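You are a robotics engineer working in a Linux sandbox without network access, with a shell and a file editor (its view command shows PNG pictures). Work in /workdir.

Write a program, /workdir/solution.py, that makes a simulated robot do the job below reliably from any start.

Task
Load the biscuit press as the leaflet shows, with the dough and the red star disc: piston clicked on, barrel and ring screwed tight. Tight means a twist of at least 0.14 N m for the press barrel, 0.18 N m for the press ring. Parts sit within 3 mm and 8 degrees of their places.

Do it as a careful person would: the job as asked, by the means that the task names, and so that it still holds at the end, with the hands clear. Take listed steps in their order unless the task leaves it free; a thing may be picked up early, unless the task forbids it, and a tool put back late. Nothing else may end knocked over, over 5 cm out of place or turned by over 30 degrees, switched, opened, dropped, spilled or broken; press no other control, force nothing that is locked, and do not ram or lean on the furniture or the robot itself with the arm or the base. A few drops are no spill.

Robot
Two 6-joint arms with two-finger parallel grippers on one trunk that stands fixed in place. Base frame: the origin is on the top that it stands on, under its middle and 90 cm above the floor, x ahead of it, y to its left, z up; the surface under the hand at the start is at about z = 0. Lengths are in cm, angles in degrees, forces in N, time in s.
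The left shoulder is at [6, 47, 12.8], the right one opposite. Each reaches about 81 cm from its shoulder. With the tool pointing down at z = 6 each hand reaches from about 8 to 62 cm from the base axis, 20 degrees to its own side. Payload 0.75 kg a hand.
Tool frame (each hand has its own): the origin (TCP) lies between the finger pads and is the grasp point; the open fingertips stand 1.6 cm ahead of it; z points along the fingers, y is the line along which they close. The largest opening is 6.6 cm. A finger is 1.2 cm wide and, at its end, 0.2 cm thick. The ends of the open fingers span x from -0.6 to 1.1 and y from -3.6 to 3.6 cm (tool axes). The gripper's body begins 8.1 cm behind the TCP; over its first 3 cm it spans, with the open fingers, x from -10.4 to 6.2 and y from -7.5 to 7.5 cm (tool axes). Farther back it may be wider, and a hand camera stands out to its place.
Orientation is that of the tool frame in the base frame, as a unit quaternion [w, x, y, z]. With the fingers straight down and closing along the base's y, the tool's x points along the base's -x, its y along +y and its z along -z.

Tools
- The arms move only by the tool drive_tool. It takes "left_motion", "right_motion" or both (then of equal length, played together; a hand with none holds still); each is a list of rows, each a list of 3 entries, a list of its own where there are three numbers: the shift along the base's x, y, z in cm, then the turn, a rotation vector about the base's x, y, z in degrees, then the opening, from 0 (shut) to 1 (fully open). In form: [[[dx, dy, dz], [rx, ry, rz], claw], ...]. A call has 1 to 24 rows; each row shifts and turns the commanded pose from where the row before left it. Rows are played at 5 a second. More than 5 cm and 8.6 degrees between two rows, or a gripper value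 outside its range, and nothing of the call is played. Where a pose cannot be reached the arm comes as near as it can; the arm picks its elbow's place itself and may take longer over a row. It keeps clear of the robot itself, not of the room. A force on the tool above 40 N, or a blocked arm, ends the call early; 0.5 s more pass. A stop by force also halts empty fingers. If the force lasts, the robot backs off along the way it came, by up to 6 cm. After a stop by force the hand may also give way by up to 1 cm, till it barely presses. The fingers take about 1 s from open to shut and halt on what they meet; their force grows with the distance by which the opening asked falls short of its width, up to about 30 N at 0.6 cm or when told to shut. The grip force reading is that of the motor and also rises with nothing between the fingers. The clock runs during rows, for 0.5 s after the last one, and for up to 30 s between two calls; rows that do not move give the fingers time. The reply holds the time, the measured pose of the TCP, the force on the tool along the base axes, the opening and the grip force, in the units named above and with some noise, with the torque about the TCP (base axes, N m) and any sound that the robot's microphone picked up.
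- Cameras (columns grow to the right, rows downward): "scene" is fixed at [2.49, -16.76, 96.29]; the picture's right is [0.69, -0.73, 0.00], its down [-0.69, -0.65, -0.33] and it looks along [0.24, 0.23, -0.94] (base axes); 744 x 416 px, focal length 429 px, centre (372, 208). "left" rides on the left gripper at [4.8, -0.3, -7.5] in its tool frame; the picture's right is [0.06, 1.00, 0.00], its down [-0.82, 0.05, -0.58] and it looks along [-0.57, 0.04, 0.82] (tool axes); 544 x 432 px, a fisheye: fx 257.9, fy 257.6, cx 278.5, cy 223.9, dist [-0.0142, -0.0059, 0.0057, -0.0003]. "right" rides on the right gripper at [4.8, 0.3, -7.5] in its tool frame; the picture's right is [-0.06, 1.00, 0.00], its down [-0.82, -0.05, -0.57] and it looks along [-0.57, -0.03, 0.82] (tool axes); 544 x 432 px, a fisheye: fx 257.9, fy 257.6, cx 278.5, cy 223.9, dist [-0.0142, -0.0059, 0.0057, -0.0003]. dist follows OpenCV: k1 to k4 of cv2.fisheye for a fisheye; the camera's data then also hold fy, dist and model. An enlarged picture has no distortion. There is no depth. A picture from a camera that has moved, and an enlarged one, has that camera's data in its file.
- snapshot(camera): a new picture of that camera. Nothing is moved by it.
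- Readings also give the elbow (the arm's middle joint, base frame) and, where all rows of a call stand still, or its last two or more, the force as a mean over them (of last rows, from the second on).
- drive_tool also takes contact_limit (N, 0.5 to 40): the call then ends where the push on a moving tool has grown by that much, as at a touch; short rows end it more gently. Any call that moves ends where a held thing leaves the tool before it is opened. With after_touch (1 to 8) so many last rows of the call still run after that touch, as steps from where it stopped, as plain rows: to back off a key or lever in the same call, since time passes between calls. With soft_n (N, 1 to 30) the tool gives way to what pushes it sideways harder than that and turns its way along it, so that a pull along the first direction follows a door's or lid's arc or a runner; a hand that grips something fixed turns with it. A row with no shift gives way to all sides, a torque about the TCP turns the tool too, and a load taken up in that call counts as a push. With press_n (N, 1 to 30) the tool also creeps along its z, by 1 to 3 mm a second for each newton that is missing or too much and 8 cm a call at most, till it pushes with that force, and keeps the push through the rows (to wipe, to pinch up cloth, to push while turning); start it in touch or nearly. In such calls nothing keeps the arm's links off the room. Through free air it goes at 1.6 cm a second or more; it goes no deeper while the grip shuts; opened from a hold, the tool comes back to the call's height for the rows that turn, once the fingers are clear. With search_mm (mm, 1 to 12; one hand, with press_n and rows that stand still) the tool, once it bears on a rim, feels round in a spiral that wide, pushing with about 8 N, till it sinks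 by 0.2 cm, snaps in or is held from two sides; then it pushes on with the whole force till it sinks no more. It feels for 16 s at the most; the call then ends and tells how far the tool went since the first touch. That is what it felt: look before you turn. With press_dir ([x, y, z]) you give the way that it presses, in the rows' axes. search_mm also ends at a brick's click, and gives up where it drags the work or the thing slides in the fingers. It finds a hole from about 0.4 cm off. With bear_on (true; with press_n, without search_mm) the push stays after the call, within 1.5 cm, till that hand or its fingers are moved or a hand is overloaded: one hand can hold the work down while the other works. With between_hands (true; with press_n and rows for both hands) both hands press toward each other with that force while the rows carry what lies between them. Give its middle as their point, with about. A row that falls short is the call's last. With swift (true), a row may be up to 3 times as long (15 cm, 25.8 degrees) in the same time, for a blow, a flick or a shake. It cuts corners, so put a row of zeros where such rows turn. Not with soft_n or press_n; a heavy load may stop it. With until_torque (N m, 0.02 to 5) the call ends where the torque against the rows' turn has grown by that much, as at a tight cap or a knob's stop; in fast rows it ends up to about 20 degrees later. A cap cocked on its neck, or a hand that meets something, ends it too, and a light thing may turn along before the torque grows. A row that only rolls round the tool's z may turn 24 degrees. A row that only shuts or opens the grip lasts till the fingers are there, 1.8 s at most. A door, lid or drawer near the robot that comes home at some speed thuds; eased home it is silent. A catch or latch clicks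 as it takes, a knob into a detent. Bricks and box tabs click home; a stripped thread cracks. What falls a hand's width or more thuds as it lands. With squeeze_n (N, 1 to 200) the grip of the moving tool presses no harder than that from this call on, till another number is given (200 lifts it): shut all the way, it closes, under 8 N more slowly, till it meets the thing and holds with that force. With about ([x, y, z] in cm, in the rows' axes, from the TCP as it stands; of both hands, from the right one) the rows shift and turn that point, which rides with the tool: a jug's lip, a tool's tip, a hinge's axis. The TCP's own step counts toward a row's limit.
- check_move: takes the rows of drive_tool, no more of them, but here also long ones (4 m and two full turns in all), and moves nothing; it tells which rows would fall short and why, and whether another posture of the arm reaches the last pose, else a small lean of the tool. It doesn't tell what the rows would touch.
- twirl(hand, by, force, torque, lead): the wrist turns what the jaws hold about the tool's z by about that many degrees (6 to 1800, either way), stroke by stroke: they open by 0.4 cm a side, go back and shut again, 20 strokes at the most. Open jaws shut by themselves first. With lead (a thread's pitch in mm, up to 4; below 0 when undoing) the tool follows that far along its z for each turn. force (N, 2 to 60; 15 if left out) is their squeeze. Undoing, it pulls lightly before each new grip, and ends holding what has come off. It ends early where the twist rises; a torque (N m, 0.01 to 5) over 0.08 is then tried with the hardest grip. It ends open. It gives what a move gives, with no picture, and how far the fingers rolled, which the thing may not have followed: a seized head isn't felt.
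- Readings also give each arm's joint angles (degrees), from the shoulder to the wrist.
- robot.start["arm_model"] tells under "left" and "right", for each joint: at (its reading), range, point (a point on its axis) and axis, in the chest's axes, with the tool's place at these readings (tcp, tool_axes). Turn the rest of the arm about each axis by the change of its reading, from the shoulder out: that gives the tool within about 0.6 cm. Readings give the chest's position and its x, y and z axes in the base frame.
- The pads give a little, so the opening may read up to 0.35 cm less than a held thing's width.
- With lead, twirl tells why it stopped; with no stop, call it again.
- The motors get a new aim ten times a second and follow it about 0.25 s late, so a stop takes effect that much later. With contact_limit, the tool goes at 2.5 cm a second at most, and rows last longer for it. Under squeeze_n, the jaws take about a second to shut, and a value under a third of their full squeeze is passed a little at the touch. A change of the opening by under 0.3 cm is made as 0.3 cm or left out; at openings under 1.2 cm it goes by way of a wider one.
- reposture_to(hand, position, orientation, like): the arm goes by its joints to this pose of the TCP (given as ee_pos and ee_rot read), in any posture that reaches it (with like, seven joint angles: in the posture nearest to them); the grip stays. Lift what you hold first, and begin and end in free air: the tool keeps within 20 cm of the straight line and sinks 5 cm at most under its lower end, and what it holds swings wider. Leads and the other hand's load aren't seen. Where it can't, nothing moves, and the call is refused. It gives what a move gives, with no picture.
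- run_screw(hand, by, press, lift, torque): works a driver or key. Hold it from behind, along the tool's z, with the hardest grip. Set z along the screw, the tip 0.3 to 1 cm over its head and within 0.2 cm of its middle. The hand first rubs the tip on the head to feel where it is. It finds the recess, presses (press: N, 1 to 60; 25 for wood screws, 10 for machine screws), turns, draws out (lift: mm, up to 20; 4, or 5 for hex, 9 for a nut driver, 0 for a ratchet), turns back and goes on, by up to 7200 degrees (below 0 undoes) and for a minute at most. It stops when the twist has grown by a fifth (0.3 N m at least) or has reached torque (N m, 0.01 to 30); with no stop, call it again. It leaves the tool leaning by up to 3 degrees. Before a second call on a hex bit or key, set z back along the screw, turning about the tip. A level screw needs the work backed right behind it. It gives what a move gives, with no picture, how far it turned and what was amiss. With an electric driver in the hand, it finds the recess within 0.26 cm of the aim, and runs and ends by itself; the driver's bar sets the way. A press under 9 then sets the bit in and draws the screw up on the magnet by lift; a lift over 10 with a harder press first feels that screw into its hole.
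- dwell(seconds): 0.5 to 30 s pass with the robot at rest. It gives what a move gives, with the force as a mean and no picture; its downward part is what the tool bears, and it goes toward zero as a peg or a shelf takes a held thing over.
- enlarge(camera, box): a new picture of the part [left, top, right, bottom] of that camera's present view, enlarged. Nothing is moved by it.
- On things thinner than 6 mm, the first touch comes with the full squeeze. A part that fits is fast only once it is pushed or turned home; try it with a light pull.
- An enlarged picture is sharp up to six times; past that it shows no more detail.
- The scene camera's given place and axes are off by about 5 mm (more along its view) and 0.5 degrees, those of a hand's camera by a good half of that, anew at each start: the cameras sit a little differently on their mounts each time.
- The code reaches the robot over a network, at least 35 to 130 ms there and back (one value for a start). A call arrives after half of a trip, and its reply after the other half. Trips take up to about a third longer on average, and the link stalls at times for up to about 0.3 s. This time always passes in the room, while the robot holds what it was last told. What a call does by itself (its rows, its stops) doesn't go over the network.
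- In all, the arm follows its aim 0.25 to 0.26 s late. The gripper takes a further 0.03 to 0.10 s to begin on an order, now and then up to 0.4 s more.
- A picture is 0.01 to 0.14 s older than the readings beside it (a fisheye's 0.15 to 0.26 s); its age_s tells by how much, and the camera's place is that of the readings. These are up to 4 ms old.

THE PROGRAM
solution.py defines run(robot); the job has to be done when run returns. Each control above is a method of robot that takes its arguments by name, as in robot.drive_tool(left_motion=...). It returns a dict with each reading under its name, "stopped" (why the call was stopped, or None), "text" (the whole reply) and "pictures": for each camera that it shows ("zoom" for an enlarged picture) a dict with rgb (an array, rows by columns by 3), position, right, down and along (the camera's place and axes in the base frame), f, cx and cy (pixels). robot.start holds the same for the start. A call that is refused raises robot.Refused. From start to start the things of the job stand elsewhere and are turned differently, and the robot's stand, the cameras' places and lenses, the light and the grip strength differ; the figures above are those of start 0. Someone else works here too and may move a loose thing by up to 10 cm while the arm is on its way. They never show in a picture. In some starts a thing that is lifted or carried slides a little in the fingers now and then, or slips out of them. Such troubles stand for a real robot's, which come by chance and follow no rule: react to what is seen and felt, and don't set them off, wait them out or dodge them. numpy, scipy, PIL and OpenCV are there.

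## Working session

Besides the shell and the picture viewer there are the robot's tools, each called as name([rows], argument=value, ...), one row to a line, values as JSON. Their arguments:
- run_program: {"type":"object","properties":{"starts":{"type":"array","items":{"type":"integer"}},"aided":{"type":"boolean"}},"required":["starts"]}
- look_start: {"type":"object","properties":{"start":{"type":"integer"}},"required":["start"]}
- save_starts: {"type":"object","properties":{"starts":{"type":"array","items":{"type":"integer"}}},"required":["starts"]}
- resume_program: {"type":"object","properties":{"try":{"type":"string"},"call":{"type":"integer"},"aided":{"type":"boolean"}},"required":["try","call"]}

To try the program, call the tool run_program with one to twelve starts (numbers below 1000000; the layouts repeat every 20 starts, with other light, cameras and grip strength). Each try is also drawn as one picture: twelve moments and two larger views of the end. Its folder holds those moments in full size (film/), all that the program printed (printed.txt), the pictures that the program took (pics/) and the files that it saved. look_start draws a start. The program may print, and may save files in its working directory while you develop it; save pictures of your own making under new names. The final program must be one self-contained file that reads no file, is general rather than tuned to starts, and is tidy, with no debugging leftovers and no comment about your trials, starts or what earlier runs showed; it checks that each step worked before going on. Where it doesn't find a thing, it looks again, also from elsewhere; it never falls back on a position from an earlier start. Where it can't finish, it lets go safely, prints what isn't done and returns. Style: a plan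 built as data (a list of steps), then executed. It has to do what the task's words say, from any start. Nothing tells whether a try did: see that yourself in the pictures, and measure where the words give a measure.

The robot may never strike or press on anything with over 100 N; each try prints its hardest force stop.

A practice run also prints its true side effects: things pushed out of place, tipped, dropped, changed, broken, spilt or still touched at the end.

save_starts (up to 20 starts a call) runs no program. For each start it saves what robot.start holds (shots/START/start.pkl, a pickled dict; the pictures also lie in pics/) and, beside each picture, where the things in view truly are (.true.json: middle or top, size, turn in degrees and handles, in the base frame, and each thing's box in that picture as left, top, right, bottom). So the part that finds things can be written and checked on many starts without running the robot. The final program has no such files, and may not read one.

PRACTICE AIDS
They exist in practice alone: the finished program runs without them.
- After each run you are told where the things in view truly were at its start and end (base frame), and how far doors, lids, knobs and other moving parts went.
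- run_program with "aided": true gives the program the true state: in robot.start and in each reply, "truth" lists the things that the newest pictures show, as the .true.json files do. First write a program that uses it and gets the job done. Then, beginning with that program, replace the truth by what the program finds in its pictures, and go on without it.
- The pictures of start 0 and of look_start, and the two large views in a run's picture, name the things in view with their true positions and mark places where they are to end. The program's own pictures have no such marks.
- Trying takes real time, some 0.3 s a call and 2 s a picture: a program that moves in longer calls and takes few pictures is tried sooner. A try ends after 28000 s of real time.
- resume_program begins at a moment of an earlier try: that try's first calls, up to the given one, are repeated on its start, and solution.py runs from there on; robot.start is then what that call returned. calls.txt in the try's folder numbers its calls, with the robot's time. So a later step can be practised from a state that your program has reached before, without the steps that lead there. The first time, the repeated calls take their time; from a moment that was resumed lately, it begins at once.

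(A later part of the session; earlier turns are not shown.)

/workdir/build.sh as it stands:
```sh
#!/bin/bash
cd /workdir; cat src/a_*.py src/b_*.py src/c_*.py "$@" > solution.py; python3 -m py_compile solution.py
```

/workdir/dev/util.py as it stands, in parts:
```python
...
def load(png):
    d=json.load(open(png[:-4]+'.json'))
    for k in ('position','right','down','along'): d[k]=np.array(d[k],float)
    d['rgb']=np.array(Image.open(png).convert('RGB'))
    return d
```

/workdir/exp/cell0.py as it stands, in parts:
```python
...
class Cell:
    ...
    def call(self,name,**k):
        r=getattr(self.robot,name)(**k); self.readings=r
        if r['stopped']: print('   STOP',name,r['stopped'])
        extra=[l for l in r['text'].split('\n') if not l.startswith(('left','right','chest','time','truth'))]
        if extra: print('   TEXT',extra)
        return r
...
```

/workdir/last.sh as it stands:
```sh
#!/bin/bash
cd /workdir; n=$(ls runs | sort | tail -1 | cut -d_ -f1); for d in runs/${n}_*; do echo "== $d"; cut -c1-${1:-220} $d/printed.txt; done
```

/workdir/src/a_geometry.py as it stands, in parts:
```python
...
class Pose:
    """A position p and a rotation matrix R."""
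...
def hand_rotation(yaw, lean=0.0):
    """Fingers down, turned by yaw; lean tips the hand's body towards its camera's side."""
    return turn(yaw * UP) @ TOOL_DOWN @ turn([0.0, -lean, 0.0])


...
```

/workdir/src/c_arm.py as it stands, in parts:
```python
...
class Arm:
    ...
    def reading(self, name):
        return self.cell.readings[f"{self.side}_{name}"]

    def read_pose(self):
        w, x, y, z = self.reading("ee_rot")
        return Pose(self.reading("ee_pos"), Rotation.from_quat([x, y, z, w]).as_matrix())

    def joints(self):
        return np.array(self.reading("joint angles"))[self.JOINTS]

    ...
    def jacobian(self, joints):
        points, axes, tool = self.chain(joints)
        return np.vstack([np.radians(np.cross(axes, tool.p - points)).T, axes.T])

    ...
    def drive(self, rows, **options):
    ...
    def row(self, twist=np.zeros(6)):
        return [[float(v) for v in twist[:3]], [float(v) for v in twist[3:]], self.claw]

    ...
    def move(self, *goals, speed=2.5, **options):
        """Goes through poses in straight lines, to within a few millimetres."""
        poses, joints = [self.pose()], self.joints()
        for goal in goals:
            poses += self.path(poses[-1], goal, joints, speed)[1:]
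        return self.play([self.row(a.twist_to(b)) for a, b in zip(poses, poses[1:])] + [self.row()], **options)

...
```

```bash
cd /workdir && cat exp/cell0.py exp/e1.py && cat layouts.txt && ls runs
```

```text
import pickle, time
np.set_printoptions(precision=2,suppress=True,linewidth=200)
def overlay(camera,shape,fit,blockers=()):
    im=camera.tones.astype('u1').copy()
    _,px,n,_=shown_edges(camera,shape,fit.pose,blockers,7)
    if len(px):
        o,w=edge_peaks(camera,px,n,4); k=(w*np.exp(-.5*o**2)).max(1)
        for q,kk in zip(px,k): cv2.circle(im,tuple(np.round(q).astype(int)),1,(0,255,0) if kk>.3 else (255,0,255),-1)
    return im
class Cell:
    def __init__(self,robot):
        self.robot=robot; self.readings=robot.start; self.estimates=Estimates(); self.n=0; self.calls=0; self.verbose=False
        self.left,self.right=Arm(self,'left'),Arm(self,'right')
        self.T={t['name']:t for t in robot.start.get('truth',[])}
    def call(self,name,**k):
        r=getattr(self.robot,name)(**k); self.readings=r
        if r['stopped']: print('   STOP',name,r['stopped'])
        extra=[l for l in r['text'].split('\n') if not l.startswith(('left','right','chest','time','truth'))]
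        if extra: print('   TEXT',extra)
        return r
    def trace(self,tag,*a):
        if tag=='settle':
            if self.verbose: print('      settle',a[0])
            return
        camera,shape,fit=a[:3]; self.n+=1
        cv2.imwrite(f'o{self.n:03d}_{tag}.jpg',overlay(camera,shape,fit,*a[3:])[...,::-1])
        print(f'   [{self.n}]',tag,'p',fit.pose.p,'tilt',np.degrees(fit.pose.axis[:2]),'match %.2f seen %.2f'%(fit.match,fit.seen))
    def truth(self,*names):
        r=self.robot.snapshot(camera='scene')
        for t in r.get('truth',[]):
            if any(n in t['name'] for n in names) and 'tray' not in t['name']: print('   TRUTH',t['name'],t['centre'],'yaw',t['yaw'],'tilt',t['tilt'],t['foot_top_z'])
    def show(self,a,t=''):
        p=a.pose(); print(t,'t',self.readings['time'],p.p,'lean',np.degrees(-p.axis[:2]),'F',a.reading('ft_force'),'T',a.reading('torque'),'w',a.opening,a.reading('grip_force'))
    def blockers(self,arm,tool):
        b=[(Fingers(arm.opening),tool)]
        if arm.held: b.append((SHAPES[arm.held[0]],tool*arm.held[1]))
        return b
    def observe(self,arm,name,shape=None,reach=1.0,tilt=3,rad=None):
        shape=shape or SHAPES[name]; E=self.estimates
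        guess=Pose(E[name])
        camera,tool=arm.photograph(guess.at(shape.height/2),rad or np.hypot(shape.radius,shape.height/2)+reach*.7)
        b=self.blockers(arm,tool())
        fit=find_shape(camera,shape,guess,reach,[reach,reach,max(.3,reach/2),tilt,tilt,1],b)
        self.trace(name,camera,shape,fit,b)
        if fit.match<.45: return None
        seen=camera.pose.inverse()*fit.pose
        def misfit():
            p=tool()*arm.true_mount()*seen
            return np.r_[p.at(shape.middle)-E[name]-shape.middle*UP,swing(UP,p.axis)[:2]]
        noise=fit.covariance[:5,:5]+np.diag([.015,.015,.03,.15,.15])**2
        m=misfit(); ok=E.update(misfit,noise,gate=5)
        print('      misfit',m,'sd',np.sqrt(np.diag(noise)),ok,'->',E[name])
        return fit
    def in_hand(self,arm,reach=.5):
        name,grasp=arm.held; shape=SHAPES[name]; guess=arm.pose()*grasp
        camera,tool=arm.photograph(guess.at(shape.height-min(1.5,shape.height/2)),shape.radius+1.3)
        b=[(Fingers(arm.opening),tool())]
        fit=find_shape(camera,shape,tool()*grasp,reach,[reach,reach,reach,4,4,1],b)
        self.trace('held_'+name,camera,shape,fit,b)
        g=tool().inverse()*fit.pose
        print('      in hand: top',g.at(shape.height),'foot',g.p,'axis',np.degrees(g.axis[:2]))
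        if fit.match>.45: arm.held=(name,g)
        return fit
TN={'piston':'press piston','ring':'press ring','barrel':'press barrel','head':'biscuit press head','disc':'star disc','dough':'dough roll'}
def seed(c):
    for n,t in TN.items():
        t=c.T[t]; c.estimates.reset(n,np.array([*t['centre'][:2],t['foot_top_z'][0]]),[.5,.5,.02 if n=='head' else .3])
def run(robot):
    c=Cell(robot); seed(c); L,R=c.left,c.right; E=c.estimates
    for a in(L,R): print(a.calibrate_mount(),E[a.side+' mount'])
    L.move(Pose([20,28,26],hand_rotation(0)))
    h=E['head'].copy(); yaw=20
    for d in([-1,-3,20],[0,0,13]):
        R.move(Pose(h+d,hand_rotation(yaw))); c.observe(R,'head',reach=1.5)
    h=E['head'].copy()
    c.verbose=True
    R.settle(Pose(h+[0,0,9],hand_rotation(yaw)))
    c.observe(R,'head',reach=.5); h=E['head'].copy()
    R.move(Pose(h+[0,0,6.2],hand_rotation(yaw)),speed=1); R.settle(Pose(h+[0,0,5.6],hand_rotation(yaw)))
    c.show(R,'before')
    R.set_opening(0); c.show(R,'closed')
    R.held=('head',R.pose().inverse()*Pose(h)); c.in_hand(R)
    R.move(R.pose().shifted([0,0,2]),speed=.7); c.show(R,'lifted'); c.in_hand(R); c.truth('head')
    goal=Pose([16,1,0])
    def over(z): 
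        p=R.pose(); b=p*R.held[1]; return p.turned(swing(b.axis,UP),b.p).shifted(goal.p+[0,0,z]-b.p)
    R.move(over(2),speed=1.5); c.in_hand(R); R.settle(over(.8),within=.1)
    for i in range(8):
        R.drive([R.row(np.array([0,0,-.2,0,0,0]))]); c.show(R,'down'); print((R.pose()*R.held[1]).p)
    c.truth('head')
    R.set_opening(6.6); R.held=None; c.show(R,'open'); R.move(R.pose().shifted([0,0,7]),speed=1); c.truth('head')
    E.reset('head',goal.p,[.3,.3,.02]); c.observe(R,'head')
    for a in(L,R): print(E[a.side+' joints'],E[a.side+' base'],E[a.side+' mount'])
--- 0 [34.3, 7.98, 23.23] [29.83, -18.9, 25.99] [  2.49 -16.76  96.29] 429.3 [0.01, 0.01, 12.8]
    bar disc [36.0, -27.8, 1.9] [5.0, 5.0, 1.0] -90.0 0 [1.4, 2.4]
    biscuit press head [22.4, -5.9, 4.4] [9.1, 9.2, 8.7] -99.0 0 [0.0, 8.7]
    biscuit press leaflet [59.2, 11.5, 13.3] [42.0, 19.3, 26.5] -88.0 0 [0.0, 26.5]
    dough roll [32.5, -17.3, 4.3] [4.0, 4.0, 7.8] -34.0 0 [0.4, 8.2]
    flower disc [26.0, -27.8, 1.9] [5.0, 5.0, 1.0] -90.0 0 [1.4, 2.4]
    press barrel [36.1, 19.9, 6.4] [5.0, 5.0, 12.0] -89.0 0 [0.4, 12.4]
    press disc tray [31.0, -23.0, 0.7] [19.0, 20.0, 1.4] -90.0 0 [0.0, 1.4]
    press parts tray [31.1, 19.8, 0.6] [19.0, 20.0, 1.2] -89.0 0 [0.0, 1.2]
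    press piston [24.5, 14.5, 1.3] [4.2, 4.2, 1.8] 100.0 0 [0.4, 2.2]
    press ring [27.5, 23.1, 1.3] [5.8, 5.8, 1.8] -107.0 0 [0.4, 2.2]
    star disc [26.0, -18.2, 1.9] [5.0, 5.0, 1.0] -90.0 0 [1.4, 2.4]
--- 1 [32.72, 13.14, 23.31] [32.95, -12.47, 23.28] [-9.03 18.03 95.37] 571.5 [-0.02, 0.02, 12.81]
    bar disc [26.0, -27.8, 1.9] [5.0, 5.0, 1.0] -90.0 0 [1.4, 2.4]
    biscuit press head [13.9, -2.2, 4.4] [9.1, 9.2, 8.7] -75.0 0 [0.0, 8.7]
    biscuit press leaflet [50.1, 8.5, 13.3] [42.0, 19.3, 26.5] -92.0 0 [0.0, 26.5]
    chopping board [55.0, -37.0, 0.7] [38.0, 25.0, 1.3] 90.0 0 [0.0, 1.3]
    dough roll [22.3, -18.2, 4.3] [4.0, 4.0, 7.8] 18.0 0 [0.4, 8.2]
    flower disc [16.0, -27.8, 1.9] [5.0, 5.0, 1.0] -90.0 0 [1.4, 2.4]
    press barrel [28.1, 21.6, 6.4] [5.0, 5.0, 12.0] -102.0 0 [0.4, 12.4]
    press disc tray [21.0, -23.0, 0.7] [19.0, 20.0, 1.4] -90.0 0 [0.0, 1.4]
    press parts tray [23.2, 22.6, 0.6] [19.0, 20.0, 1.2] -102.0 0 [0.0, 1.2]
    press piston [20.2, 16.2, 1.3] [4.2, 4.2, 1.8] 17.0 0 [0.4, 2.2]
    press ring [17.7, 25.0, 1.3] [5.8, 5.8, 1.8] -170.0 0 [0.4, 2.2]
    star disc [16.0, -18.2, 1.9] [5.0, 5.0, 1.0] -90.0 0 [1.4, 2.4]
--- 2 [28.62, 3.22, 26.05] [34.52, -23.46, 23.39] [-12.06   8.43  93.9 ] 571.5 [-0.01, 0.0, 12.8]
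    bar disc [26.0, -32.8, 1.9] [5.0, 5.0, 1.0] -90.0 0 [1.4, 2.4]
    biscuit press head [18.0, -5.0, 4.4] [9.1, 9.2, 8.7] 51.0 0 [0.0, 8.7]
    biscuit press leaflet [50.3, 5.8, 13.3] [42.0, 19.3, 26.5] -80.0 0 [0.0, 26.5]
    chopping board [55.0, -42.0, 0.7] [38.0, 25.0, 1.3] 90.0 0 [0.0, 1.3]
    dough roll [24.3, -25.7, 4.3] [4.0, 4.0, 7.8] -4.0 0 [0.4, 8.2]
    flower disc [16.0, -32.8, 1.9] [5.0, 5.0, 1.0] -90.0 0 [1.4, 2.4]
    press barrel [27.3, 17.2, 6.4] [5.0, 5.0, 12.0] -70.0 0 [0.4, 12.4]
    press disc tray [21.0, -28.0, 0.7] [19.0, 20.0, 1.4] -90.0 0 [0.0, 1.4]
    press parts tray [22.6, 15.5, 0.6] [19.0, 20.0, 1.2] -70.0 0 [0.0, 1.2]
    press piston [20.2, 11.9, 1.3] [4.2, 4.2, 1.8] 11.0 0 [0.4, 2.2]
    press ring [16.4, 18.1, 1.3] [5.8, 5.8, 1.8] -70.0 0 [0.4, 2.2]
    star disc [16.0, -23.2, 1.9] [5.0, 5.0, 1.0] -90.0 0 [1.4, 2.4]
--- 3 [34.1, 24.17, 27.22] [28.12, -6.59, 27.91] [  6.4  -18.74  94.66] 440.4 [-0.0, 0.0, 12.8]
    bar disc [31.0, -22.8, 1.9] [5.0, 5.0, 1.0] -90.0 0 [1.4, 2.4]
    biscuit press head [18.4, 0.6, 4.4] [9.1, 9.2, 8.7] 19.0 0 [0.0, 8.7]
    biscuit press leaflet [60.3, 11.2, 13.3] [42.0, 19.3, 26.5] -89.0 0 [0.0, 26.5]
    dough roll [29.5, -13.9, 4.3] [4.0, 4.0, 7.8] -43.0 0 [0.4, 8.2]
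    flower disc [21.0, -22.8, 1.9] [5.0, 5.0, 1.0] -90.0 0 [1.4, 2.4]
    press barrel [30.8, 24.8, 6.4] [5.0, 5.0, 12.0] -82.0 0 [0.4, 12.4]
    press disc tray [26.0, -18.0, 0.7] [19.0, 20.0, 1.4] -90.0 0 [0.0, 1.4]
    press parts tray [25.9, 24.1, 0.6] [19.0, 20.0, 1.2] -82.0 0 [0.0, 1.2]
    press piston [25.0, 18.0, 1.3] [4.2, 4.2, 1.8] 3.0 0 [0.4, 2.2]
    press ring [18.6, 29.4, 1.3] [5.8, 5.8, 1.8] -65.0 0 [0.4, 2.2]
    star disc [21.0, -13.2, 1.9] [5.0, 5.0, 1.0] -90.0 0 [1.4, 2.4]
--- 4 [32.57, 13.64, 27.21] [35.53, -21.86, 23.4] [-35.4  -84.77  74.41] 571.5 [-0.0, 0.01, 12.78]
    bar disc [26.0, -27.8, 1.9] [5.0, 5.0, 1.0] -90.0 0 [1.4, 2.4]
    biscuit press head [22.7, -3.4, 4.4] [9.1, 9.2, 8.7] -21.0 0 [0.0, 8.7]
    biscuit press leaflet [45.1, 11.0, 13.3] [42.0, 19.3, 26.5] -93.0 0 [0.0, 26.5]
    chopping board [55.0, -37.0, 0.7] [38.0, 25.0, 1.3] 90.0 0 [0.0, 1.3]
    dough roll [23.9, -17.6, 4.3] [4.0, 4.0, 7.8] 177.0 0 [0.4, 8.2]
    flower disc [16.0, -27.8, 1.9] [5.0, 5.0, 1.0] -90.0 0 [1.4, 2.4]
    press barrel [25.6, 19.2, 6.4] [5.0, 5.0, 12.0] -99.0 0 [0.4, 12.4]
    press disc tray [21.0, -23.0, 0.7] [19.0, 20.0, 1.4] -90.0 0 [0.0, 1.4]
    press parts tray [20.7, 20.0, 0.6] [19.0, 20.0, 1.2] -99.0 0 [0.0, 1.2]
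    press piston [12.6, 16.3, 1.3] [4.2, 4.2, 1.8] -125.0 0 [0.4, 2.2]
    press ring [18.8, 26.4, 1.3] [5.8, 5.8, 1.8] 0.0 0 [0.4, 2.2]
    star disc [16.0, -18.2, 1.9] [5.0, 5.0, 1.0] -90.0 0 [1.4, 2.4]
--- 5 [30.81, 17.3, 28.4] [34.57, -7.1, 23.25] [ 4.27 12.97 98.98] 524.2 [-0.01, -0.01, 12.79]
    bar disc [31.0, -22.8, 1.9] [5.0, 5.0, 1.0] -90.0 0 [1.4, 2.4]
    biscuit press head [18.0, 0.9, 4.4] [9.1, 9.2, 8.7] 111.0 0 [0.0, 8.7]
    biscuit press leaflet [57.3, 11.7, 13.3] [42.0, 19.3, 26.5] -91.0 0 [0.0, 26.5]
    chopping board [60.0, -32.0, 0.7] [38.0, 25.0, 1.3] 90.0 0 [0.0, 1.3]
    dough roll [27.9, -14.6, 4.3] [4.0, 4.0, 7.8] -112.0 0 [0.4, 8.2]
    flower disc [21.0, -22.8, 1.9] [5.0, 5.0, 1.0] -90.0 0 [1.4, 2.4]
    press barrel [31.8, 26.2, 6.4] [5.0, 5.0, 12.0] -86.0 0 [0.4, 12.4]
    press disc tray [26.0, -18.0, 0.7] [19.0, 20.0, 1.4] -90.0 0 [0.0, 1.4]
    press parts tray [26.8, 25.9, 0.6] [19.0, 20.0, 1.2] -86.0 0 [0.0, 1.2]
    press piston [20.4, 18.4, 1.3] [4.2, 4.2, 1.8] -34.0 0 [0.4, 2.2]
    press ring [21.5, 30.0, 1.3] [5.8, 5.8, 1.8] -86.0 0 [0.4, 2.2]
    star disc [21.0, -13.2, 1.9] [5.0, 5.0, 1.0] -90.0 0 [1.4, 2.4]
--- 6 [33.87, 9.77, 23.3] [30.24, -18.18, 25.81] [-22.51 -59.87  64.35] 571.5 [-0.01, 0.0, 12.8]
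    bar disc [28.7, -33.6, 1.9] [5.0, 5.0, 1.0] -103.0 0 [1.4, 2.4]
    biscuit press head [19.7, -4.3, 4.4] [9.1, 9.2, 8.7] 17.0 0 [0.0, 8.7]
    biscuit press leaflet [53.7, 8.6, 13.3] [42.0, 19.3, 26.5] -91.0 0 [0.0, 26.5]
    dough roll [31.4, -27.6, 4.3] [4.0, 4.0, 7.8] -89.0 0 [0.4, 8.2]
    flower disc [19.0, -31.4, 1.9] [5.0, 5.0, 1.0] -103.0 0 [1.4, 2.4]
    press barrel [31.0, 14.0, 6.4] [5.0, 5.0, 12.0] -90.0 0 [0.4, 12.4]
    press disc tray [24.9, -27.8, 0.7] [19.0, 20.0, 1.4] -103.0 0 [0.0, 1.4]
    press parts tray [26.0, 14.0, 0.6] [19.0, 20.0, 1.2] -90.0 0 [0.0, 1.2]
    press piston [20.6, 12.3, 1.3] [4.2, 4.2, 1.8] -17.0 0 [0.4, 2.2]
    press ring [22.0, 20.3, 1.3] [5.8, 5.8, 1.8] 143.0 0 [0.4, 2.2]
    star disc [21.1, -22.1, 1.9] [5.0, 5.0, 1.0] -103.0 0 [1.4, 2.4]
--- 7 [34.74, 23.19, 23.37] [33.6, -10.57, 25.39] [ 3.05 -6.45 94.95] 408.7 [-0.01, 0.01, 12.79]
    bar disc [29.9, -23.6, 1.9] [5.0, 5.0, 1.0] -97.0 0 [1.4, 2.4]
    biscuit press head [23.2, 2.7, 4.4] [9.1, 9.2, 8.7] 46.0 0 [0.0, 8.7]
    biscuit press leaflet [51.9, 14.5, 13.3] [42.0, 19.3, 26.5] -85.0 0 [0.0, 26.5]
    chopping board [60.0, -32.0, 0.7] [38.0, 25.0, 1.3] 90.0 0 [0.0, 1.3]
    dough roll [27.9, -13.0, 4.3] [4.0, 4.0, 7.8] 121.0 0 [0.4, 8.2]
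    flower disc [20.0, -22.4, 1.9] [5.0, 5.0, 1.0] -97.0 0 [1.4, 2.4]
    press barrel [32.5, 25.7, 6.4] [5.0, 5.0, 12.0] -87.0 0 [0.4, 12.4]
    press disc tray [25.5, -18.2, 0.7] [19.0, 20.0, 1.4] -97.0 0 [0.0, 1.4]
    press parts tray [27.5, 25.4, 0.6] [19.0, 20.0, 1.2] -87.0 0 [0.0, 1.2]
    press piston [25.9, 19.5, 1.3] [4.2, 4.2, 1.8] -10.0 0 [0.4, 2.2]
    press ring [22.3, 29.7, 1.3] [5.8, 5.8, 1.8] -87.0 0 [0.4, 2.2]
    star disc [21.1, -12.9, 1.9] [5.0, 5.0, 1.0] -97.0 0 [1.4, 2.4]
--- 8 [34.9, 5.22, 23.22] [42.08, -31.47, 23.37] [-14.63 -12.47 132.03] 571.5 [0.01, 0.0, 12.8]
    bar disc [36.0, -32.8, 1.9] [5.0, 5.0, 1.0] -90.0 0 [1.4, 2.4]
    biscuit press head [24.2, -9.9, 4.4] [9.1, 9.2, 8.7] 41.0 0 [0.0, 8.7]
    biscuit press leaflet [65.9, 4.2, 13.3] [42.0, 19.3, 26.5] -99.0 0 [0.0, 26.5]
    chopping board [65.0, -42.0, 0.7] [38.0, 25.0, 1.3] 90.0 0 [0.0, 1.3]
    dough roll [36.0, -23.2, 4.3] [4.0, 4.0, 7.8] -90.0 0 [0.4, 8.2]
    flower disc [26.0, -32.8, 1.9] [5.0, 5.0, 1.0] -90.0 0 [1.4, 2.4]
    press barrel [38.8, 14.8, 6.4] [5.0, 5.0, 12.0] -96.0 0 [0.4, 12.4]
    press disc tray [31.0, -28.0, 0.7] [19.0, 20.0, 1.4] -90.0 0 [0.0, 1.4]
    press parts tray [33.8, 15.3, 0.6] [19.0, 20.0, 1.2] -96.0 0 [0.0, 1.2]
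    press piston [33.9, 8.2, 1.3] [4.2, 4.2, 1.8] 35.0 0 [0.4, 2.2]
    press ring [29.3, 20.3, 1.3] [5.8, 5.8, 1.8] -96.0 0 [0.4, 2.2]
    star disc [26.0, -23.2, 1.9] [5.0, 5.0, 1.0] -90.0 0 [1.4, 2.4]
--- 9 [35.71, 21.62, 23.36] [34.29, -8.46, 23.25] [-2.69  2.35 98.55] 545.3 [0.0, 0.01, 12.78]
    bar disc [32.3, -22.1, 1.9] [5.0, 5.0, 1.0] -81.0 0 [1.4, 2.4]
    biscuit press head [27.3, 1.3, 4.4] [9.1, 9.2, 8.7] 129.0 0 [0.0, 8.7]
    biscuit press leaflet [51.3, 16.3, 13.3] [42.0, 19.3, 26.5] -95.0 0 [0.0, 26.5]
    chopping board [60.0, -32.0, 0.7] [38.0, 25.0, 1.3] 90.0 0 [0.0, 1.3]
    dough roll [29.7, -15.2, 4.3] [4.0, 4.0, 7.8] -167.0 0 [0.4, 8.2]
    flower disc [22.4, -23.7, 1.9] [5.0, 5.0, 1.0] -81.0 0 [1.4, 2.4]
    press barrel [31.0, 24.0, 6.4] [5.0, 5.0, 12.0] -90.0 0 [0.4, 12.4]
    press disc tray [26.5, -18.2, 0.7] [19.0, 20.0, 1.4] -81.0 0 [0.0, 1.4]
    press parts tray [26.0, 24.0, 0.6] [19.0, 20.0, 1.2] -90.0 0 [0.0, 1.2]
    press piston [21.0, 19.5, 1.3] [4.2, 4.2, 1.8] -90.0 0 [0.4, 2.2]
    press ring [21.0, 28.5, 1.3] [5.8, 5.8, 1.8] -90.0 0 [0.4, 2.2]
    star disc [20.8, -14.2, 1.9] [5.0, 5.0, 1.0] -81.0 0 [1.4, 2.4]
--- 10 [30.67, 17.48, 23.34] [32.21, -14.28, 23.38] [  4.61  -8.13 101.65] 399.2 [0.02, 0.01, 12.8]
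    bar disc [30.3, -28.2, 1.9] [5.0, 5.0, 1.0] -93.0 0 [1.4, 2.4]
    biscuit press head [19.0, -1.2, 4.4] [9.1, 9.2, 8.7] -34.0 0 [0.0, 8.7]
    biscuit press leaflet [58.8, 13.2, 13.3] [42.0, 19.3, 26.5] -91.0 0 [0.0, 26.5]
    chopping board [60.0, -37.0, 0.7] [38.0, 25.0, 1.3] 90.0 0 [0.0, 1.3]
    dough roll [30.8, -18.6, 4.3] [4.0, 4.0, 7.8] -93.0 0 [0.4, 8.2]
    flower disc [20.3, -27.7, 1.9] [5.0, 5.0, 1.0] -93.0 0 [1.4, 2.4]
    press barrel [35.0, 23.3, 6.4] [5.0, 5.0, 12.0] -75.0 0 [0.4, 12.4]
    press disc tray [25.6, -23.1, 0.7] [19.0, 20.0, 1.4] -93.0 0 [0.0, 1.4]
    press parts tray [30.2, 22.0, 0.6] [19.0, 20.0, 1.2] -75.0 0 [0.0, 1.2]
    press piston [26.6, 16.3, 1.3] [4.2, 4.2, 1.8] -75.0 0 [0.4, 2.2]
    press ring [24.6, 23.4, 1.3] [5.8, 5.8, 1.8] 155.0 0 [0.4, 2.2]
    star disc [20.8, -18.1, 1.9] [5.0, 5.0, 1.0] -93.0 0 [1.4, 2.4]
--- 11 [33.88, 9.86, 23.3] [32.84, -12.86, 23.36] [-4.41 -6.32 97.28] 442.2 [0.01, -0.0, 12.79]
    bar disc [20.4, -28.1, 1.9] [5.0, 5.0, 1.0] -98.0 0 [1.4, 2.4]
    biscuit press head [15.6, -3.0, 4.4] [9.1, 9.2, 8.7] -173.0 0 [0.0, 8.7]
    biscuit press leaflet [43.6, 8.6, 13.3] [42.0, 19.3, 26.5] -78.0 0 [0.0, 26.5]
    chopping board [50.0, -37.0, 0.7] [38.0, 25.0, 1.3] 90.0 0 [0.0, 1.3]
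    dough roll [18.4, -17.1, 4.3] [4.0, 4.0, 7.8] -43.0 0 [0.4, 8.2]
    flower disc [10.5, -26.7, 1.9] [5.0, 5.0, 1.0] -98.0 0 [1.4, 2.4]
    press barrel [21.0, 19.0, 6.4] [5.0, 5.0, 12.0] -90.0 0 [0.4, 12.4]
    press disc tray [16.1, -22.7, 0.7] [19.0, 20.0, 1.4] -98.0 0 [0.0, 1.4]
    press parts tray [16.0, 19.0, 0.6] [19.0, 20.0, 1.2] -90.0 0 [0.0, 1.2]
    press piston [10.3, 15.1, 1.3] [4.2, 4.2, 1.8] 89.0 0 [0.4, 2.2]
    press ring [11.0, 23.5, 1.3] [5.8, 5.8, 1.8] -90.0 0 [0.4, 2.2]
    star disc [11.8, -17.2, 1.9] [5.0, 5.0, 1.0] -98.0 0 [1.4, 2.4]
--- 12 [34.63, 6.88, 23.24] [29.81, -29.31, 31.63] [-11.75  34.54  85.53] 478.0 [-0.0, -0.0, 12.8]
    bar disc [27.0, -33.5, 1.9] [5.0, 5.0, 1.0] -99.0 0 [1.4, 2.4]
    biscuit press head [21.1, -8.2, 4.4] [9.1, 9.2, 8.7] 153.0 0 [0.0, 8.7]
    biscuit press leaflet [53.8, 3.7, 13.3] [42.0, 19.3, 26.5] -95.0 0 [0.0, 26.5]
    chopping board [55.0, -42.0, 0.7] [38.0, 25.0, 1.3] 90.0 0 [0.0, 1.3]
    dough roll [27.0, -23.4, 4.3] [4.0, 4.0, 7.8] 49.0 0 [0.4, 8.2]
    flower disc [17.1, -31.9, 1.9] [5.0, 5.0, 1.0] -99.0 0 [1.4, 2.4]
    press barrel [26.0, 14.0, 6.4] [5.0, 5.0, 12.0] -90.0 0 [0.4, 12.4]
    press disc tray [22.8, -28.0, 0.7] [19.0, 20.0, 1.4] -99.0 0 [0.0, 1.4]
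    press parts tray [21.0, 14.0, 0.6] [19.0, 20.0, 1.2] -90.0 0 [0.0, 1.2]
    press piston [19.7, 11.7, 1.3] [4.2, 4.2, 1.8] -8.0 0 [0.4, 2.2]
    press ring [17.8, 20.2, 1.3] [5.8, 5.8, 1.8] 136.0 0 [0.4, 2.2]
    star disc [18.6, -22.5, 1.9] [5.0, 5.0, 1.0] -99.0 0 [1.4, 2.4]
--- 13 [32.86, 12.82, 23.31] [31.6, -15.73, 28.66] [ 3.97 20.87 99.36] 544.2 [-0.0, -0.0, 12.82]
    bar disc [26.1, -28.8, 1.9] [5.0, 5.0, 1.0] -100.0 0 [1.4, 2.4]
    biscuit press head [20.1, -0.6, 4.4] [9.1, 9.2, 8.7] 168.0 0 [0.0, 8.7]
    biscuit press leaflet [54.7, 10.1, 13.3] [42.0, 19.3, 26.5] -97.0 0 [0.0, 26.5]
    chopping board [55.0, -37.0, 0.7] [38.0, 25.0, 1.3] 90.0 0 [0.0, 1.3]
    dough roll [25.9, -19.1, 4.3] [4.0, 4.0, 7.8] -154.0 0 [0.4, 8.2]
    flower disc [16.3, -27.1, 1.9] [5.0, 5.0, 1.0] -100.0 0 [1.4, 2.4]
    press barrel [29.7, 21.0, 6.4] [5.0, 5.0, 12.0] -79.0 0 [0.4, 12.4]
    press disc tray [22.0, -23.2, 0.7] [19.0, 20.0, 1.4] -100.0 0 [0.0, 1.4]
    press parts tray [24.8, 20.1, 0.6] [19.0, 20.0, 1.2] -79.0 0 [0.0, 1.2]
    press piston [24.5, 12.9, 1.3] [4.2, 4.2, 1.8] 161.0 0 [0.4, 2.2]
    press ring [19.0, 23.5, 1.3] [5.8, 5.8, 1.8] -79.0 0 [0.4, 2.2]
    star disc [17.9, -17.6, 1.9] [5.0, 5.0, 1.0] -100.0 0 [1.4, 2.4]
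--- 14 [30.55, 17.76, 25.86] [27.95, -7.13, 27.5] [-19.95 -51.23  63.27] 540.6 [0.01, 0.0, 12.79]
    bar disc [24.0, -29.1, 1.9] [5.0, 5.0, 1.0] -106.0 0 [1.4, 2.4]
    biscuit press head [18.5, 0.5, 4.4] [9.1, 9.2, 8.7] -45.0 0 [0.0, 8.7]
    biscuit press leaflet [48.8, 7.7, 13.3] [42.0, 19.3, 26.5] -97.0 0 [0.0, 26.5]
    dough roll [23.3, -18.3, 4.3] [4.0, 4.0, 7.8] 171.0 0 [0.4, 8.2]
    flower disc [14.4, -26.3, 1.9] [5.0, 5.0, 1.0] -106.0 0 [1.4, 2.4]
    press barrel [27.5, 22.8, 6.4] [5.0, 5.0, 12.0] -85.0 0 [0.4, 12.4]
    press disc tray [20.6, -23.1, 0.7] [19.0, 20.0, 1.4] -106.0 0 [0.0, 1.4]
    press parts tray [22.6, 22.4, 0.6] [19.0, 20.0, 1.2] -85.0 0 [0.0, 1.2]
    press piston [18.0, 17.4, 1.3] [4.2, 4.2, 1.8] -85.0 0 [0.4, 2.2]
    press ring [19.3, 25.5, 1.3] [5.8, 5.8, 1.8] -9.0 0 [0.4, 2.2]
    star disc [17.1, -17.1, 1.9] [5.0, 5.0, 1.0] -106.0 0 [1.4, 2.4]
--- 15 [28.7, 2.76, 25.69] [33.09, -25.44, 23.45] [ 12.2  -80.04  34.67] 571.5 [-0.01, 0.01, 12.78]
    bar disc [36.0, -32.8, 1.9] [5.0, 5.0, 1.0] -90.0 0 [1.4, 2.4]
    biscuit press head [30.5, -8.6, 4.4] [9.1, 9.2, 8.7] 70.0 0 [0.0, 8.7]
    biscuit press leaflet [59.5, 1.3, 13.3] [42.0, 19.3, 26.5] -81.0 0 [0.0, 26.5]
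    chopping board [65.0, -42.0, 0.7] [38.0, 25.0, 1.3] 90.0 0 [0.0, 1.3]
    dough roll [36.0, -23.2, 4.3] [4.0, 4.0, 7.8] -90.0 0 [0.4, 8.2]
    flower disc [26.0, -32.8, 1.9] [5.0, 5.0, 1.0] -90.0 0 [1.4, 2.4]
    press barrel [38.2, 14.1, 6.4] [5.0, 5.0, 12.0] -91.0 0 [0.4, 12.4]
    press disc tray [31.0, -28.0, 0.7] [19.0, 20.0, 1.4] -90.0 0 [0.0, 1.4]
    press parts tray [33.2, 14.2, 0.6] [19.0, 20.0, 1.2] -91.0 0 [0.0, 1.2]
    press piston [29.3, 10.4, 1.3] [4.2, 4.2, 1.8] -109.0 0 [0.4, 2.2]
    press ring [28.3, 18.8, 1.3] [5.8, 5.8, 1.8] -91.0 0 [0.4, 2.2]
    star disc [26.0, -23.2, 1.9] [5.0, 5.0, 1.0] -90.0 0 [1.4, 2.4]
--- 16 [28.19, 6.05, 27.12] [34.74, -23.14, 23.41] [-19.91   4.88 126.57] 571.5 [-0.01, 0.01, 12.79]
    bar disc [31.7, -32.9, 1.9] [5.0, 5.0, 1.0] -89.0 0 [1.4, 2.4]
    biscuit press head [28.0, -6.8, 4.4] [9.1, 9.2, 8.7] -140.0 0 [0.0, 8.7]
    biscuit press leaflet [62.6, 1.6, 13.3] [42.0, 19.3, 26.5] -89.0 0 [0.0, 26.5]
    chopping board [60.0, -42.0, 0.7] [38.0, 25.0, 1.3] 90.0 0 [0.0, 1.3]
    dough roll [31.6, -23.4, 4.3] [4.0, 4.0, 7.8] -89.0 0 [0.4, 8.2]
    flower disc [21.7, -33.1, 1.9] [5.0, 5.0, 1.0] -89.0 0 [1.4, 2.4]
    press barrel [34.8, 14.7, 6.4] [5.0, 5.0, 12.0] -92.0 0 [0.4, 12.4]
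    press disc tray [26.7, -28.2, 0.7] [19.0, 20.0, 1.4] -89.0 0 [0.0, 1.4]
    press parts tray [29.8, 14.9, 0.6] [19.0, 20.0, 1.2] -92.0 0 [0.0, 1.2]
    press piston [24.2, 9.1, 1.3] [4.2, 4.2, 1.8] -72.0 0 [0.4, 2.2]
    press ring [25.0, 19.6, 1.3] [5.8, 5.8, 1.8] -92.0 0 [0.4, 2.2]
    star disc [21.6, -23.5, 1.9] [5.0, 5.0, 1.0] -89.0 0 [1.4, 2.4]
--- 17 [31.95, 14.91, 23.33] [33.04, -12.28, 23.3] [  9.16  -0.47 100.69] 444.1 [-0.0, -0.02, 12.81]
    bar disc [35.7, -27.9, 1.9] [5.0, 5.0, 1.0] -90.0 0 [1.4, 2.4]
    biscuit press head [22.7, 0.1, 4.4] [9.1, 9.2, 8.7] -128.0 0 [0.0, 8.7]
    biscuit press leaflet [63.5, 7.7, 13.3] [42.0, 19.3, 26.5] -94.0 0 [0.0, 26.5]
    dough roll [35.5, -20.1, 4.3] [4.0, 4.0, 7.8] 7.0 0 [0.4, 8.2]
    flower disc [25.7, -27.8, 1.9] [5.0, 5.0, 1.0] -90.0 0 [1.4, 2.4]
    press barrel [36.0, 19.3, 6.4] [5.0, 5.0, 12.0] -87.0 0 [0.4, 12.4]
    press disc tray [30.8, -23.0, 0.7] [19.0, 20.0, 1.4] -90.0 0 [0.0, 1.4]
    press parts tray [31.0, 19.0, 0.6] [19.0, 20.0, 1.2] -87.0 0 [0.0, 1.2]
    press piston [28.6, 13.7, 1.3] [4.2, 4.2, 1.8] 62.0 0 [0.4, 2.2]
    press ring [24.0, 24.4, 1.3] [5.8, 5.8, 1.8] 108.0 0 [0.4, 2.2]
    star disc [25.8, -18.2, 1.9] [5.0, 5.0, 1.0] -90.0 0 [1.4, 2.4]
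--- 18 [34.31, 7.89, 23.22] [39.17, -27.79, 23.34] [-12.56  25.7  126.6 ] 571.5 [-0.01, 0.01, 12.8]
    bar disc [30.0, -33.4, 1.9] [5.0, 5.0, 1.0] -94.0 0 [1.4, 2.4]
    biscuit press head [25.6, -4.8, 4.4] [9.1, 9.2, 8.7] 137.0 0 [0.0, 8.7]
    biscuit press leaflet [62.2, 1.4, 13.3] [42.0, 19.3, 26.5] -89.0 0 [0.0, 26.5]
    chopping board [60.0, -42.0, 0.7] [38.0, 25.0, 1.3] 90.0 0 [0.0, 1.3]
    dough roll [28.2, -24.0, 4.3] [4.0, 4.0, 7.8] -20.0 0 [0.4, 8.2]
    flower disc [20.0, -32.6, 1.9] [5.0, 5.0, 1.0] -94.0 0 [1.4, 2.4]
    press barrel [34.1, 18.2, 6.4] [5.0, 5.0, 12.0] -71.0 0 [0.4, 12.4]
    press disc tray [25.4, -28.2, 0.7] [19.0, 20.0, 1.4] -94.0 0 [0.0, 1.4]
    press parts tray [29.4, 16.6, 0.6] [19.0, 20.0, 1.2] -71.0 0 [0.0, 1.2]
    press piston [26.2, 10.7, 1.3] [4.2, 4.2, 1.8] -71.0 0 [0.4, 2.2]
    press ring [22.8, 17.5, 1.3] [5.8, 5.8, 1.8] 60.0 0 [0.4, 2.2]
    star disc [20.7, -23.1, 1.9] [5.0, 5.0, 1.0] -94.0 0 [1.4, 2.4]
--- 19 [27.87, 31.22, 33.77] [28.68, -3.31, 26.51] [ 0.11 17.68 98.12] 571.5 [0.01, 0.02, 12.8]
    bar disc [30.7, -17.9, 1.9] [5.0, 5.0, 1.0] -93.0 0 [1.4, 2.4]
    biscuit press head [24.6, 8.3, 4.4] [9.1, 9.2, 8.7] -124.0 0 [0.0, 8.7]
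    biscuit press leaflet [57.4, 18.1, 13.3] [42.0, 19.3, 26.5] -76.0 0 [0.0, 26.5]
    dough roll [31.2, -8.3, 4.3] [4.0, 4.0, 7.8] -93.0 0 [0.4, 8.2]
    flower disc [20.7, -17.4, 1.9] [5.0, 5.0, 1.0] -93.0 0 [1.4, 2.4]
    press barrel [33.5, 30.1, 6.4] [5.0, 5.0, 12.0] -88.0 0 [0.4, 12.4]
    press disc tray [26.0, -12.8, 0.7] [19.0, 20.0, 1.4] -93.0 0 [0.0, 1.4]
    press parts tray [28.5, 30.0, 0.6] [19.0, 20.0, 1.2] -88.0 0 [0.0, 1.2]
    press piston [23.6, 25.3, 1.3] [4.2, 4.2, 1.8] -88.0 0 [0.4, 2.2]
    press ring [23.3, 34.3, 1.3] [5.8, 5.8, 1.8] -88.0 0 [0.4, 2.2]
    star disc [21.2, -7.8, 1.9] [5.0, 5.0, 1.0] -93.0 0 [1.4, 2.4]
002_start15
003_start15
004_start15
005_start0
006_start0
006_start10
006_start17
006_start8
007_start15
008_start15
```

View /workdir/start0/pics/000_scene.png

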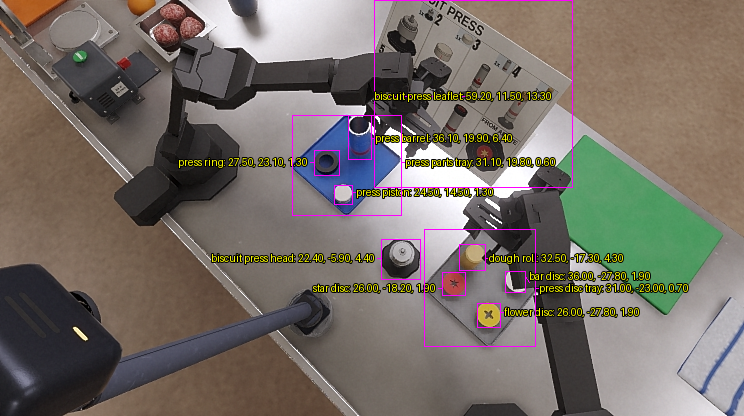

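```bash
cd /workdir && ./last.sh 200 | head -120; ls runs/008_start15; python3 -c "
import pickle
s=pickle.load(open('shots/0/start.pkl','rb'))
print(s.keys()); print(s['arm_model']['left'])"
```

```text
== runs/008_start15
   [1] fingers p [28.92  3.02 26.2 ] tilt [-0.3   0.88] match 0.95 seen 0.95
True [ 0.21 -0.26  0.51  0.05  0.04 -0.07]
   [2] fingers p [ 33.58 -25.65  23.64] tilt [-0.56 -0.35] match 0.96 seen 0.98
True [ 0.48  0.23  0.19 -0.04  0.06  0.05]
   [3] head p [ 31.16 -10.11  -0.33] tilt [-1.1   2.86] match 0.86 seen 1.00
      misfit [ 0.53 -1.17 -0.34 -2.86 -1.1 ] sd [0.02 0.02 0.04 0.26 0.26] True -> [30.51 -8.45  0.  ]
   [4] head p [30.63 -8.53 -0.  ] tilt [0.05 0.24] match 0.86 seen 1.00
      misfit [ 0.13 -0.05 -0.   -0.24  0.05] sd [0.02 0.02 0.04 0.29 0.28] True -> [30.57 -8.42  0.  ]
      settle [ 0.04 -0.09 -4.2  -0.52  0.34  2.15]
      settle [-0.13  0.22 -0.05  0.12  0.2   1.13]
      settle [ 0.18 -0.06  0.21 -0.27 -0.77  0.1 ]
      settle [ 0.1   0.13  0.19  0.27 -0.55 -0.03]
      settle [ 0.04  0.1   0.17  0.52 -0.05 -0.04]
      settle [ 0.02 -0.06  0.13 -0.33 -0.44  0.45]
      settle [-0.02  0.04  0.06  0.38  0.04 -0.27]
   [5] head p [30.58 -8.43  0.02] tilt [0.02 0.16] match 0.86 seen 1.00
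      misfit [ 0.02  0.    0.02 -0.16  0.02] sd [0.02 0.02 0.03 0.26 0.26] True -> [30.58 -8.4  -0.  ]
      settle [-0.16 -0.33 -2.08 -1.19  0.98 -0.27]
      settle [ 0.02  0.09  0.1  -0.45 -0.22  0.43]
      settle [ 0.07  0.23  0.4   0.49 -0.28  0.18]
      settle [ 0.05  0.11  0.24  0.56 -0.04 -0.42]
      settle [ 0.1  -0.19  0.09 -0.41 -0.45  0.17]
      settle [-0.14 -0.07  0.06 -0.07  0.18  0.16]
      settle [ 0.07 -0.02  0.02 -0.19 -0.42  0.3 ]
      settle [ 0.25 -0.05  0.03  0.38  0.26 -0.76]
before t 24.3 [30.47 -8.26  5.7 ] lean [ 0.35 -0.43] F [-2.0, -1.2, -6.0] T [-0.18, -0.02, 0.11] w 6.6 0.0
closed t 25.8 [30.58 -8.28  5.74] lean [ 0.48 -0.53] F [-2.4, -4.9, -1.3] T [0.19, -0.27, 0.05] w 5.32 27.5
   [6] held_head p [30.56 -8.28  0.03] tilt [0.17 0.14] match 0.83 seen 1.00
      in hand: top [-0.03  0.07 -2.98] foot [-0.02 -0.05  5.72] axis [-0.07  0.79]
lifted t 27.4 [30.49 -8.37  6.84] lean [0.97 0.12] F [1.3, 2.2, -12.0] T [0.26, -0.13, -0.02] w 5.32 27.8
   [7] held_head p [30.43 -8.49  1.15] tilt [0.7  0.88] match 0.82 seen 1.00
      in hand: top [-0.03  0.07 -2.97] foot [-0.01 -0.05  5.73] axis [-0.1  0.8]
   TRUTH biscuit press head [30.4, -8.6, 5.5] yaw 70.0 tilt 1 [1.1, 10.0]
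   [8] held_head p [16.07  0.95  3.46] tilt [-0.53 -0.74] match 0.82 seen 1.00
      in hand: top [-0.02  0.07 -2.98] foot [-0.03 -0.04  5.71] axis [0.07 0.71]
      settle [ 0.01  0.06 -2.62 -0.7   0.51 -0.  ]
      settle [-0.16 -0.21 -0.23 -0.8  -0.16  0.03]
      settle [-0.15  0.    0.06 -0.3   0.29 -0.1 ]
      settle [ 0.23  0.08  0.21  0.25 -0.09  0.14]
      settle [ 0.07  0.07  0.02  0.21 -0.56  0.24]
down t 37.1 [15.93  0.91  6.51] lean [ 0.85 -0.44] F [-1.2, -6.4, -5.5] T [-0.12, 0.08, 0.0] w 5.32 28.0
[15.89  0.93  0.79]
down t 37.9 [15.95  0.99  6.49] lean [ 0.76 -0.57] F [-0.6, -2.8, -3.5] T [-0.32, 0.09, -0.04] w 5.32 28.0
[15.92  1.02  0.77]
down t 38.6 [15.98  1.09  6.49] lean [ 0.71 -0.93] F [-0.7, -0.4, -1.6] T [-0.29, 0.07, -0.02] w 5.32 28.0
[15.95  1.16  0.78]
down t 39.4 [16.    1.2   6.45] lean [ 0.66 -1.29] F [0.1, 5.4, -0.1] T [-0.31, 0.08, -0.03] w 5.32 27.7
[15.97  1.3   0.73]
down t 40.2 [16.    1.24  6.42] lean [ 0.57 -1.42] F [-0.3, 0.9, 0.5] T [-0.3, 0.07, -0.02] w 5.32 27.6
[15.99  1.36  0.7 ]
down t 40.9 [16.03  1.24  6.33] lean [ 0.47 -1.55] F [1.1, 2.3, 1.1] T [-0.31, 0.07, -0.01] w 5.32 27.8
[16.02  1.37  0.61]
down t 41.7 [16.04  1.28  6.19] lean [ 0.49 -1.66] F [0.2, 1.3, 0.8] T [-0.29, 0.06, -0.04] w 5.32 27.1
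[16.03  1.42  0.48]
down t 42.5 [16.04  1.28  6.04] lean [ 0.49 -1.66] F [0.1, 1.6, 1.3] T [-0.31, 0.08, 0.01] w 5.32 28.0
[16.03  1.42  0.33]
   TRUTH biscuit press head [16.0, 1.3, 4.8] yaw 70.0 tilt 1 [0.3, 9.3]
open t 43.9 [16.04  1.28  6.01] lean [ 0.49 -1.66] F [0.3, -2.8, 1.1] T [-0.04, -0.01, 0.0] w 6.6 0.0
   TRUTH biscuit press head [16.0, 1.4, 4.4] yaw 70.0 tilt 0 [0.0, 8.7]
   [9] head p [15.98  1.37 -0.09] tilt [0.   0.14] match 0.87 seen 1.00
      misfit [-0.02  0.39 -0.09 -0.14  0.  ] sd [0.02 0.02 0.04 0.27 0.27] True -> [16.    1.17 -0.01]
[0. 0. 0. 0. 0. 0.] [0. 0. 0.] [ 0.21 -0.26  0.51  0.05  0.04 -0.07]
[-0.12 -0.43  0.07  2.38 -1.63  2.44] [-0.03 -0.29 -0.03] [ 0.48  0.22  0.19 -0.09  0.06  0.07]
calls.txt
film
film.png
o001_fingers.jpg
o002_fingers.jpg
o003_head.jpg
o004_head.jpg
o005_head.jpg
o006_held_head.jpg
o007_held_head.jpg
o008_held_head.jpg
o009_head.jpg
pics
printed.txt
solution.py
dict_keys(['stopped', 'text', 'time', 'left_ee_pos', 'left_ee_rot', 'left_ft_force', 'left_torque', 'left_grip_width', 'left_grip_force', 'left_joint angles', 'left_elbow', 'right_ee_pos', 'right_ee_rot', 'right_ft_force', 'right_torque', 'right_grip_width', 'right_grip_force', 'right_joint angles', 'right_elbow', 'chest position', 'chest axes', 'pictures', 'arm_model'])
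{'at': [54.02, 27.98, 0.0, 49.08, 0.01, 103.97, 53.7], 'range': [[-175.0, 175.0], [-104.0, 70.0], [0.0, 0.0], [2.0, 178.0], [-175.0, 175.0], [-105.0, 126.0], [-175.0, 175.0]], 'point': [[6.0, 47.0, -4.8], [6.0, 47.0, 0.0], [6.0, 47.0, 0.0], [17.36, 31.35, 23.7], [28.81, 15.58, 28.18], [34.53, 7.69, 30.42], [34.42, 7.84, 19.94]], 'axis': [[0.0, 0.0, -1.0], [0.8093, 0.5874, 0.0], [0.0, 0.0, 0.0], [0.8093, 0.5874, 0.0], [-0.5725, 0.7887, -0.2238], [0.8093, 0.5874, -0.0001], [0.0107, -0.0145, 0.9998]], 'slides': [False, False, False, False, False, False, False], 'tcp': [34.33, 7.98, 10.44], 'tool_axes': [[-0.9999, 0.0049, 0.01], [0.0051, 0.9999, 0.0145], [-0.0099, 0.0145, -0.9998]]}
```

```bash
cd /workdir && cat > exp/e2.py <<'EOF'
def run(robot):
    c=Cell(robot); L,R=c.left,c.right
    R.move(Pose([22,-28,26],hand_rotation(0)))
    L.move(Pose([17,2,24],hand_rotation(0)))
    log=[]
    def rec(tag,tw):
        p=L.read_pose()
        log.append(dict(tag=tag,tw=tw,p=p.p,R=p.R,q=L.joints(),F=L.reading('ft_force'),T=L.reading('torque'),t=c.readings['time'],J=L.jacobian(L.joints()),M=c.readings.get('left_mean force')))
    rec('start',np.zeros(6))
    for k in range(4):
        c.call('dwell',seconds=2); rec('dwell',np.zeros(6))
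    for j in range(6):
        for s in [1]*10+[-1]*16+[1]*12+[0]*2+[-1]*6:
            dq=np.zeros(6); dq[j]=s*(.2 if j in(1,3) else .15)
            tw=L.jacobian(L.joints())@dq
            L.drive([L.row(tw)]); rec(j,tw)
    pickle.dump(log,open('log.pkl','wb'))
EOF
./build.sh exp/cell0.py exp/e2.py; cat dev/plot.py
```

```text
import numpy as np, cv2
from PIL import Image
COL=[(220,0,0),(0,150,0),(0,0,230),(200,130,0),(160,0,200),(0,160,170),(90,90,90),(0,0,0)]
def panel(series,title='',w=270,h=230,line=False):
    im=np.full((h,w,3),255,'u1'); X=np.concatenate([s[0] for s in series]); Y=np.concatenate([s[1] for s in series])
    x0,x1,y0,y1=X.min(),X.max()+1e-9,Y.min(),Y.max()+1e-9
    f=lambda x,y:(int(35+(x-x0)/(x1-x0)*(w-42)),int(h-18-(y-y0)/(y1-y0)*(h-34)))
    if y0<0<y1: cv2.line(im,f(x0,0),f(x1,0),(200,200,200))
    if x0<0<x1: cv2.line(im,f(0,y0),f(0,y1),(200,200,200))
    for k,(x,y) in enumerate(series):
        for i,(a,b) in enumerate(zip(x,y)):
            cv2.circle(im,f(a,b),1,COL[k%8],-1)
            if line and i: cv2.line(im,f(x[i-1],y[i-1]),f(a,b),COL[k%8])
    for t,p in(('%.2f'%y1,(0,22)),('%.2f'%y0,(0,h-18)),('%.2f'%x0,(30,h-3)),('%.2f'%x1,(w-45,h-3)),(title,(70,11))): cv2.putText(im,t,p,0,.38,(0,0,0))
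    return im
def grid(rows,out='pics/m.png'): Image.fromarray(np.vstack([np.hstack(r) for r in rows])).save(out)
```

run_program(starts=[3], aided=true)

```text
start 3: the program ran to its end; ended at 225 s after 282 calls; force stops 0; side effects: none; picture: runs/009_start3/film.png
truly, at the start (base frame, cm): biscuit press head middle [18.4, 0.6, 4.4], turned 19.0 degrees; dough roll middle [29.5, -13.9, 4.3], turned -43.0 degrees; star disc middle [21.0, -13.2, 1.9], turned -90.0 degrees; press piston middle [25.0, 18.0, 1.3], turned 3.0 degrees; press barrel middle [30.8, 24.8, 6.4], turned -82.0 degrees; press ring middle [18.6, 29.4, 1.3], turned -65.0 degrees; press parts tray middle [25.9, 24.1, 0.6], turned -82.0 degrees; press disc tray middle [26.0, -18.0, 0.7], turned -90.0 degrees; bar disc middle [31.0, -22.8, 1.9], turned -90.0 degrees; flower disc middle [21.0, -22.8, 1.9], turned -90.0 degrees; biscuit press leaflet middle [60.3, 11.2, 13.3], turned -89.0 degrees
truly, at the end (base frame, cm): biscuit press head middle [18.4, 0.6, 4.4], turned 19.0 degrees; dough roll middle [29.5, -13.9, 4.3], turned -43.0 degrees; star disc middle [21.0, -13.2, 1.9], turned -90.0 degrees; press piston middle [25.0, 18.0, 1.3], turned 3.0 degrees; press barrel middle [30.8, 24.8, 6.4], turned -82.0 degrees; press ring middle [18.6, 29.4, 1.3], turned -65.0 degrees; flower disc middle [21.0, -22.8, 1.9], turned -90.0 degrees; bar disc middle [31.0, -22.8, 1.9], turned -90.0 degrees; press disc tray middle [26.0, -18.0, 0.7], turned -90.0 degrees; press parts tray middle [25.9, 24.1, 0.6], turned -82.0 degrees
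```

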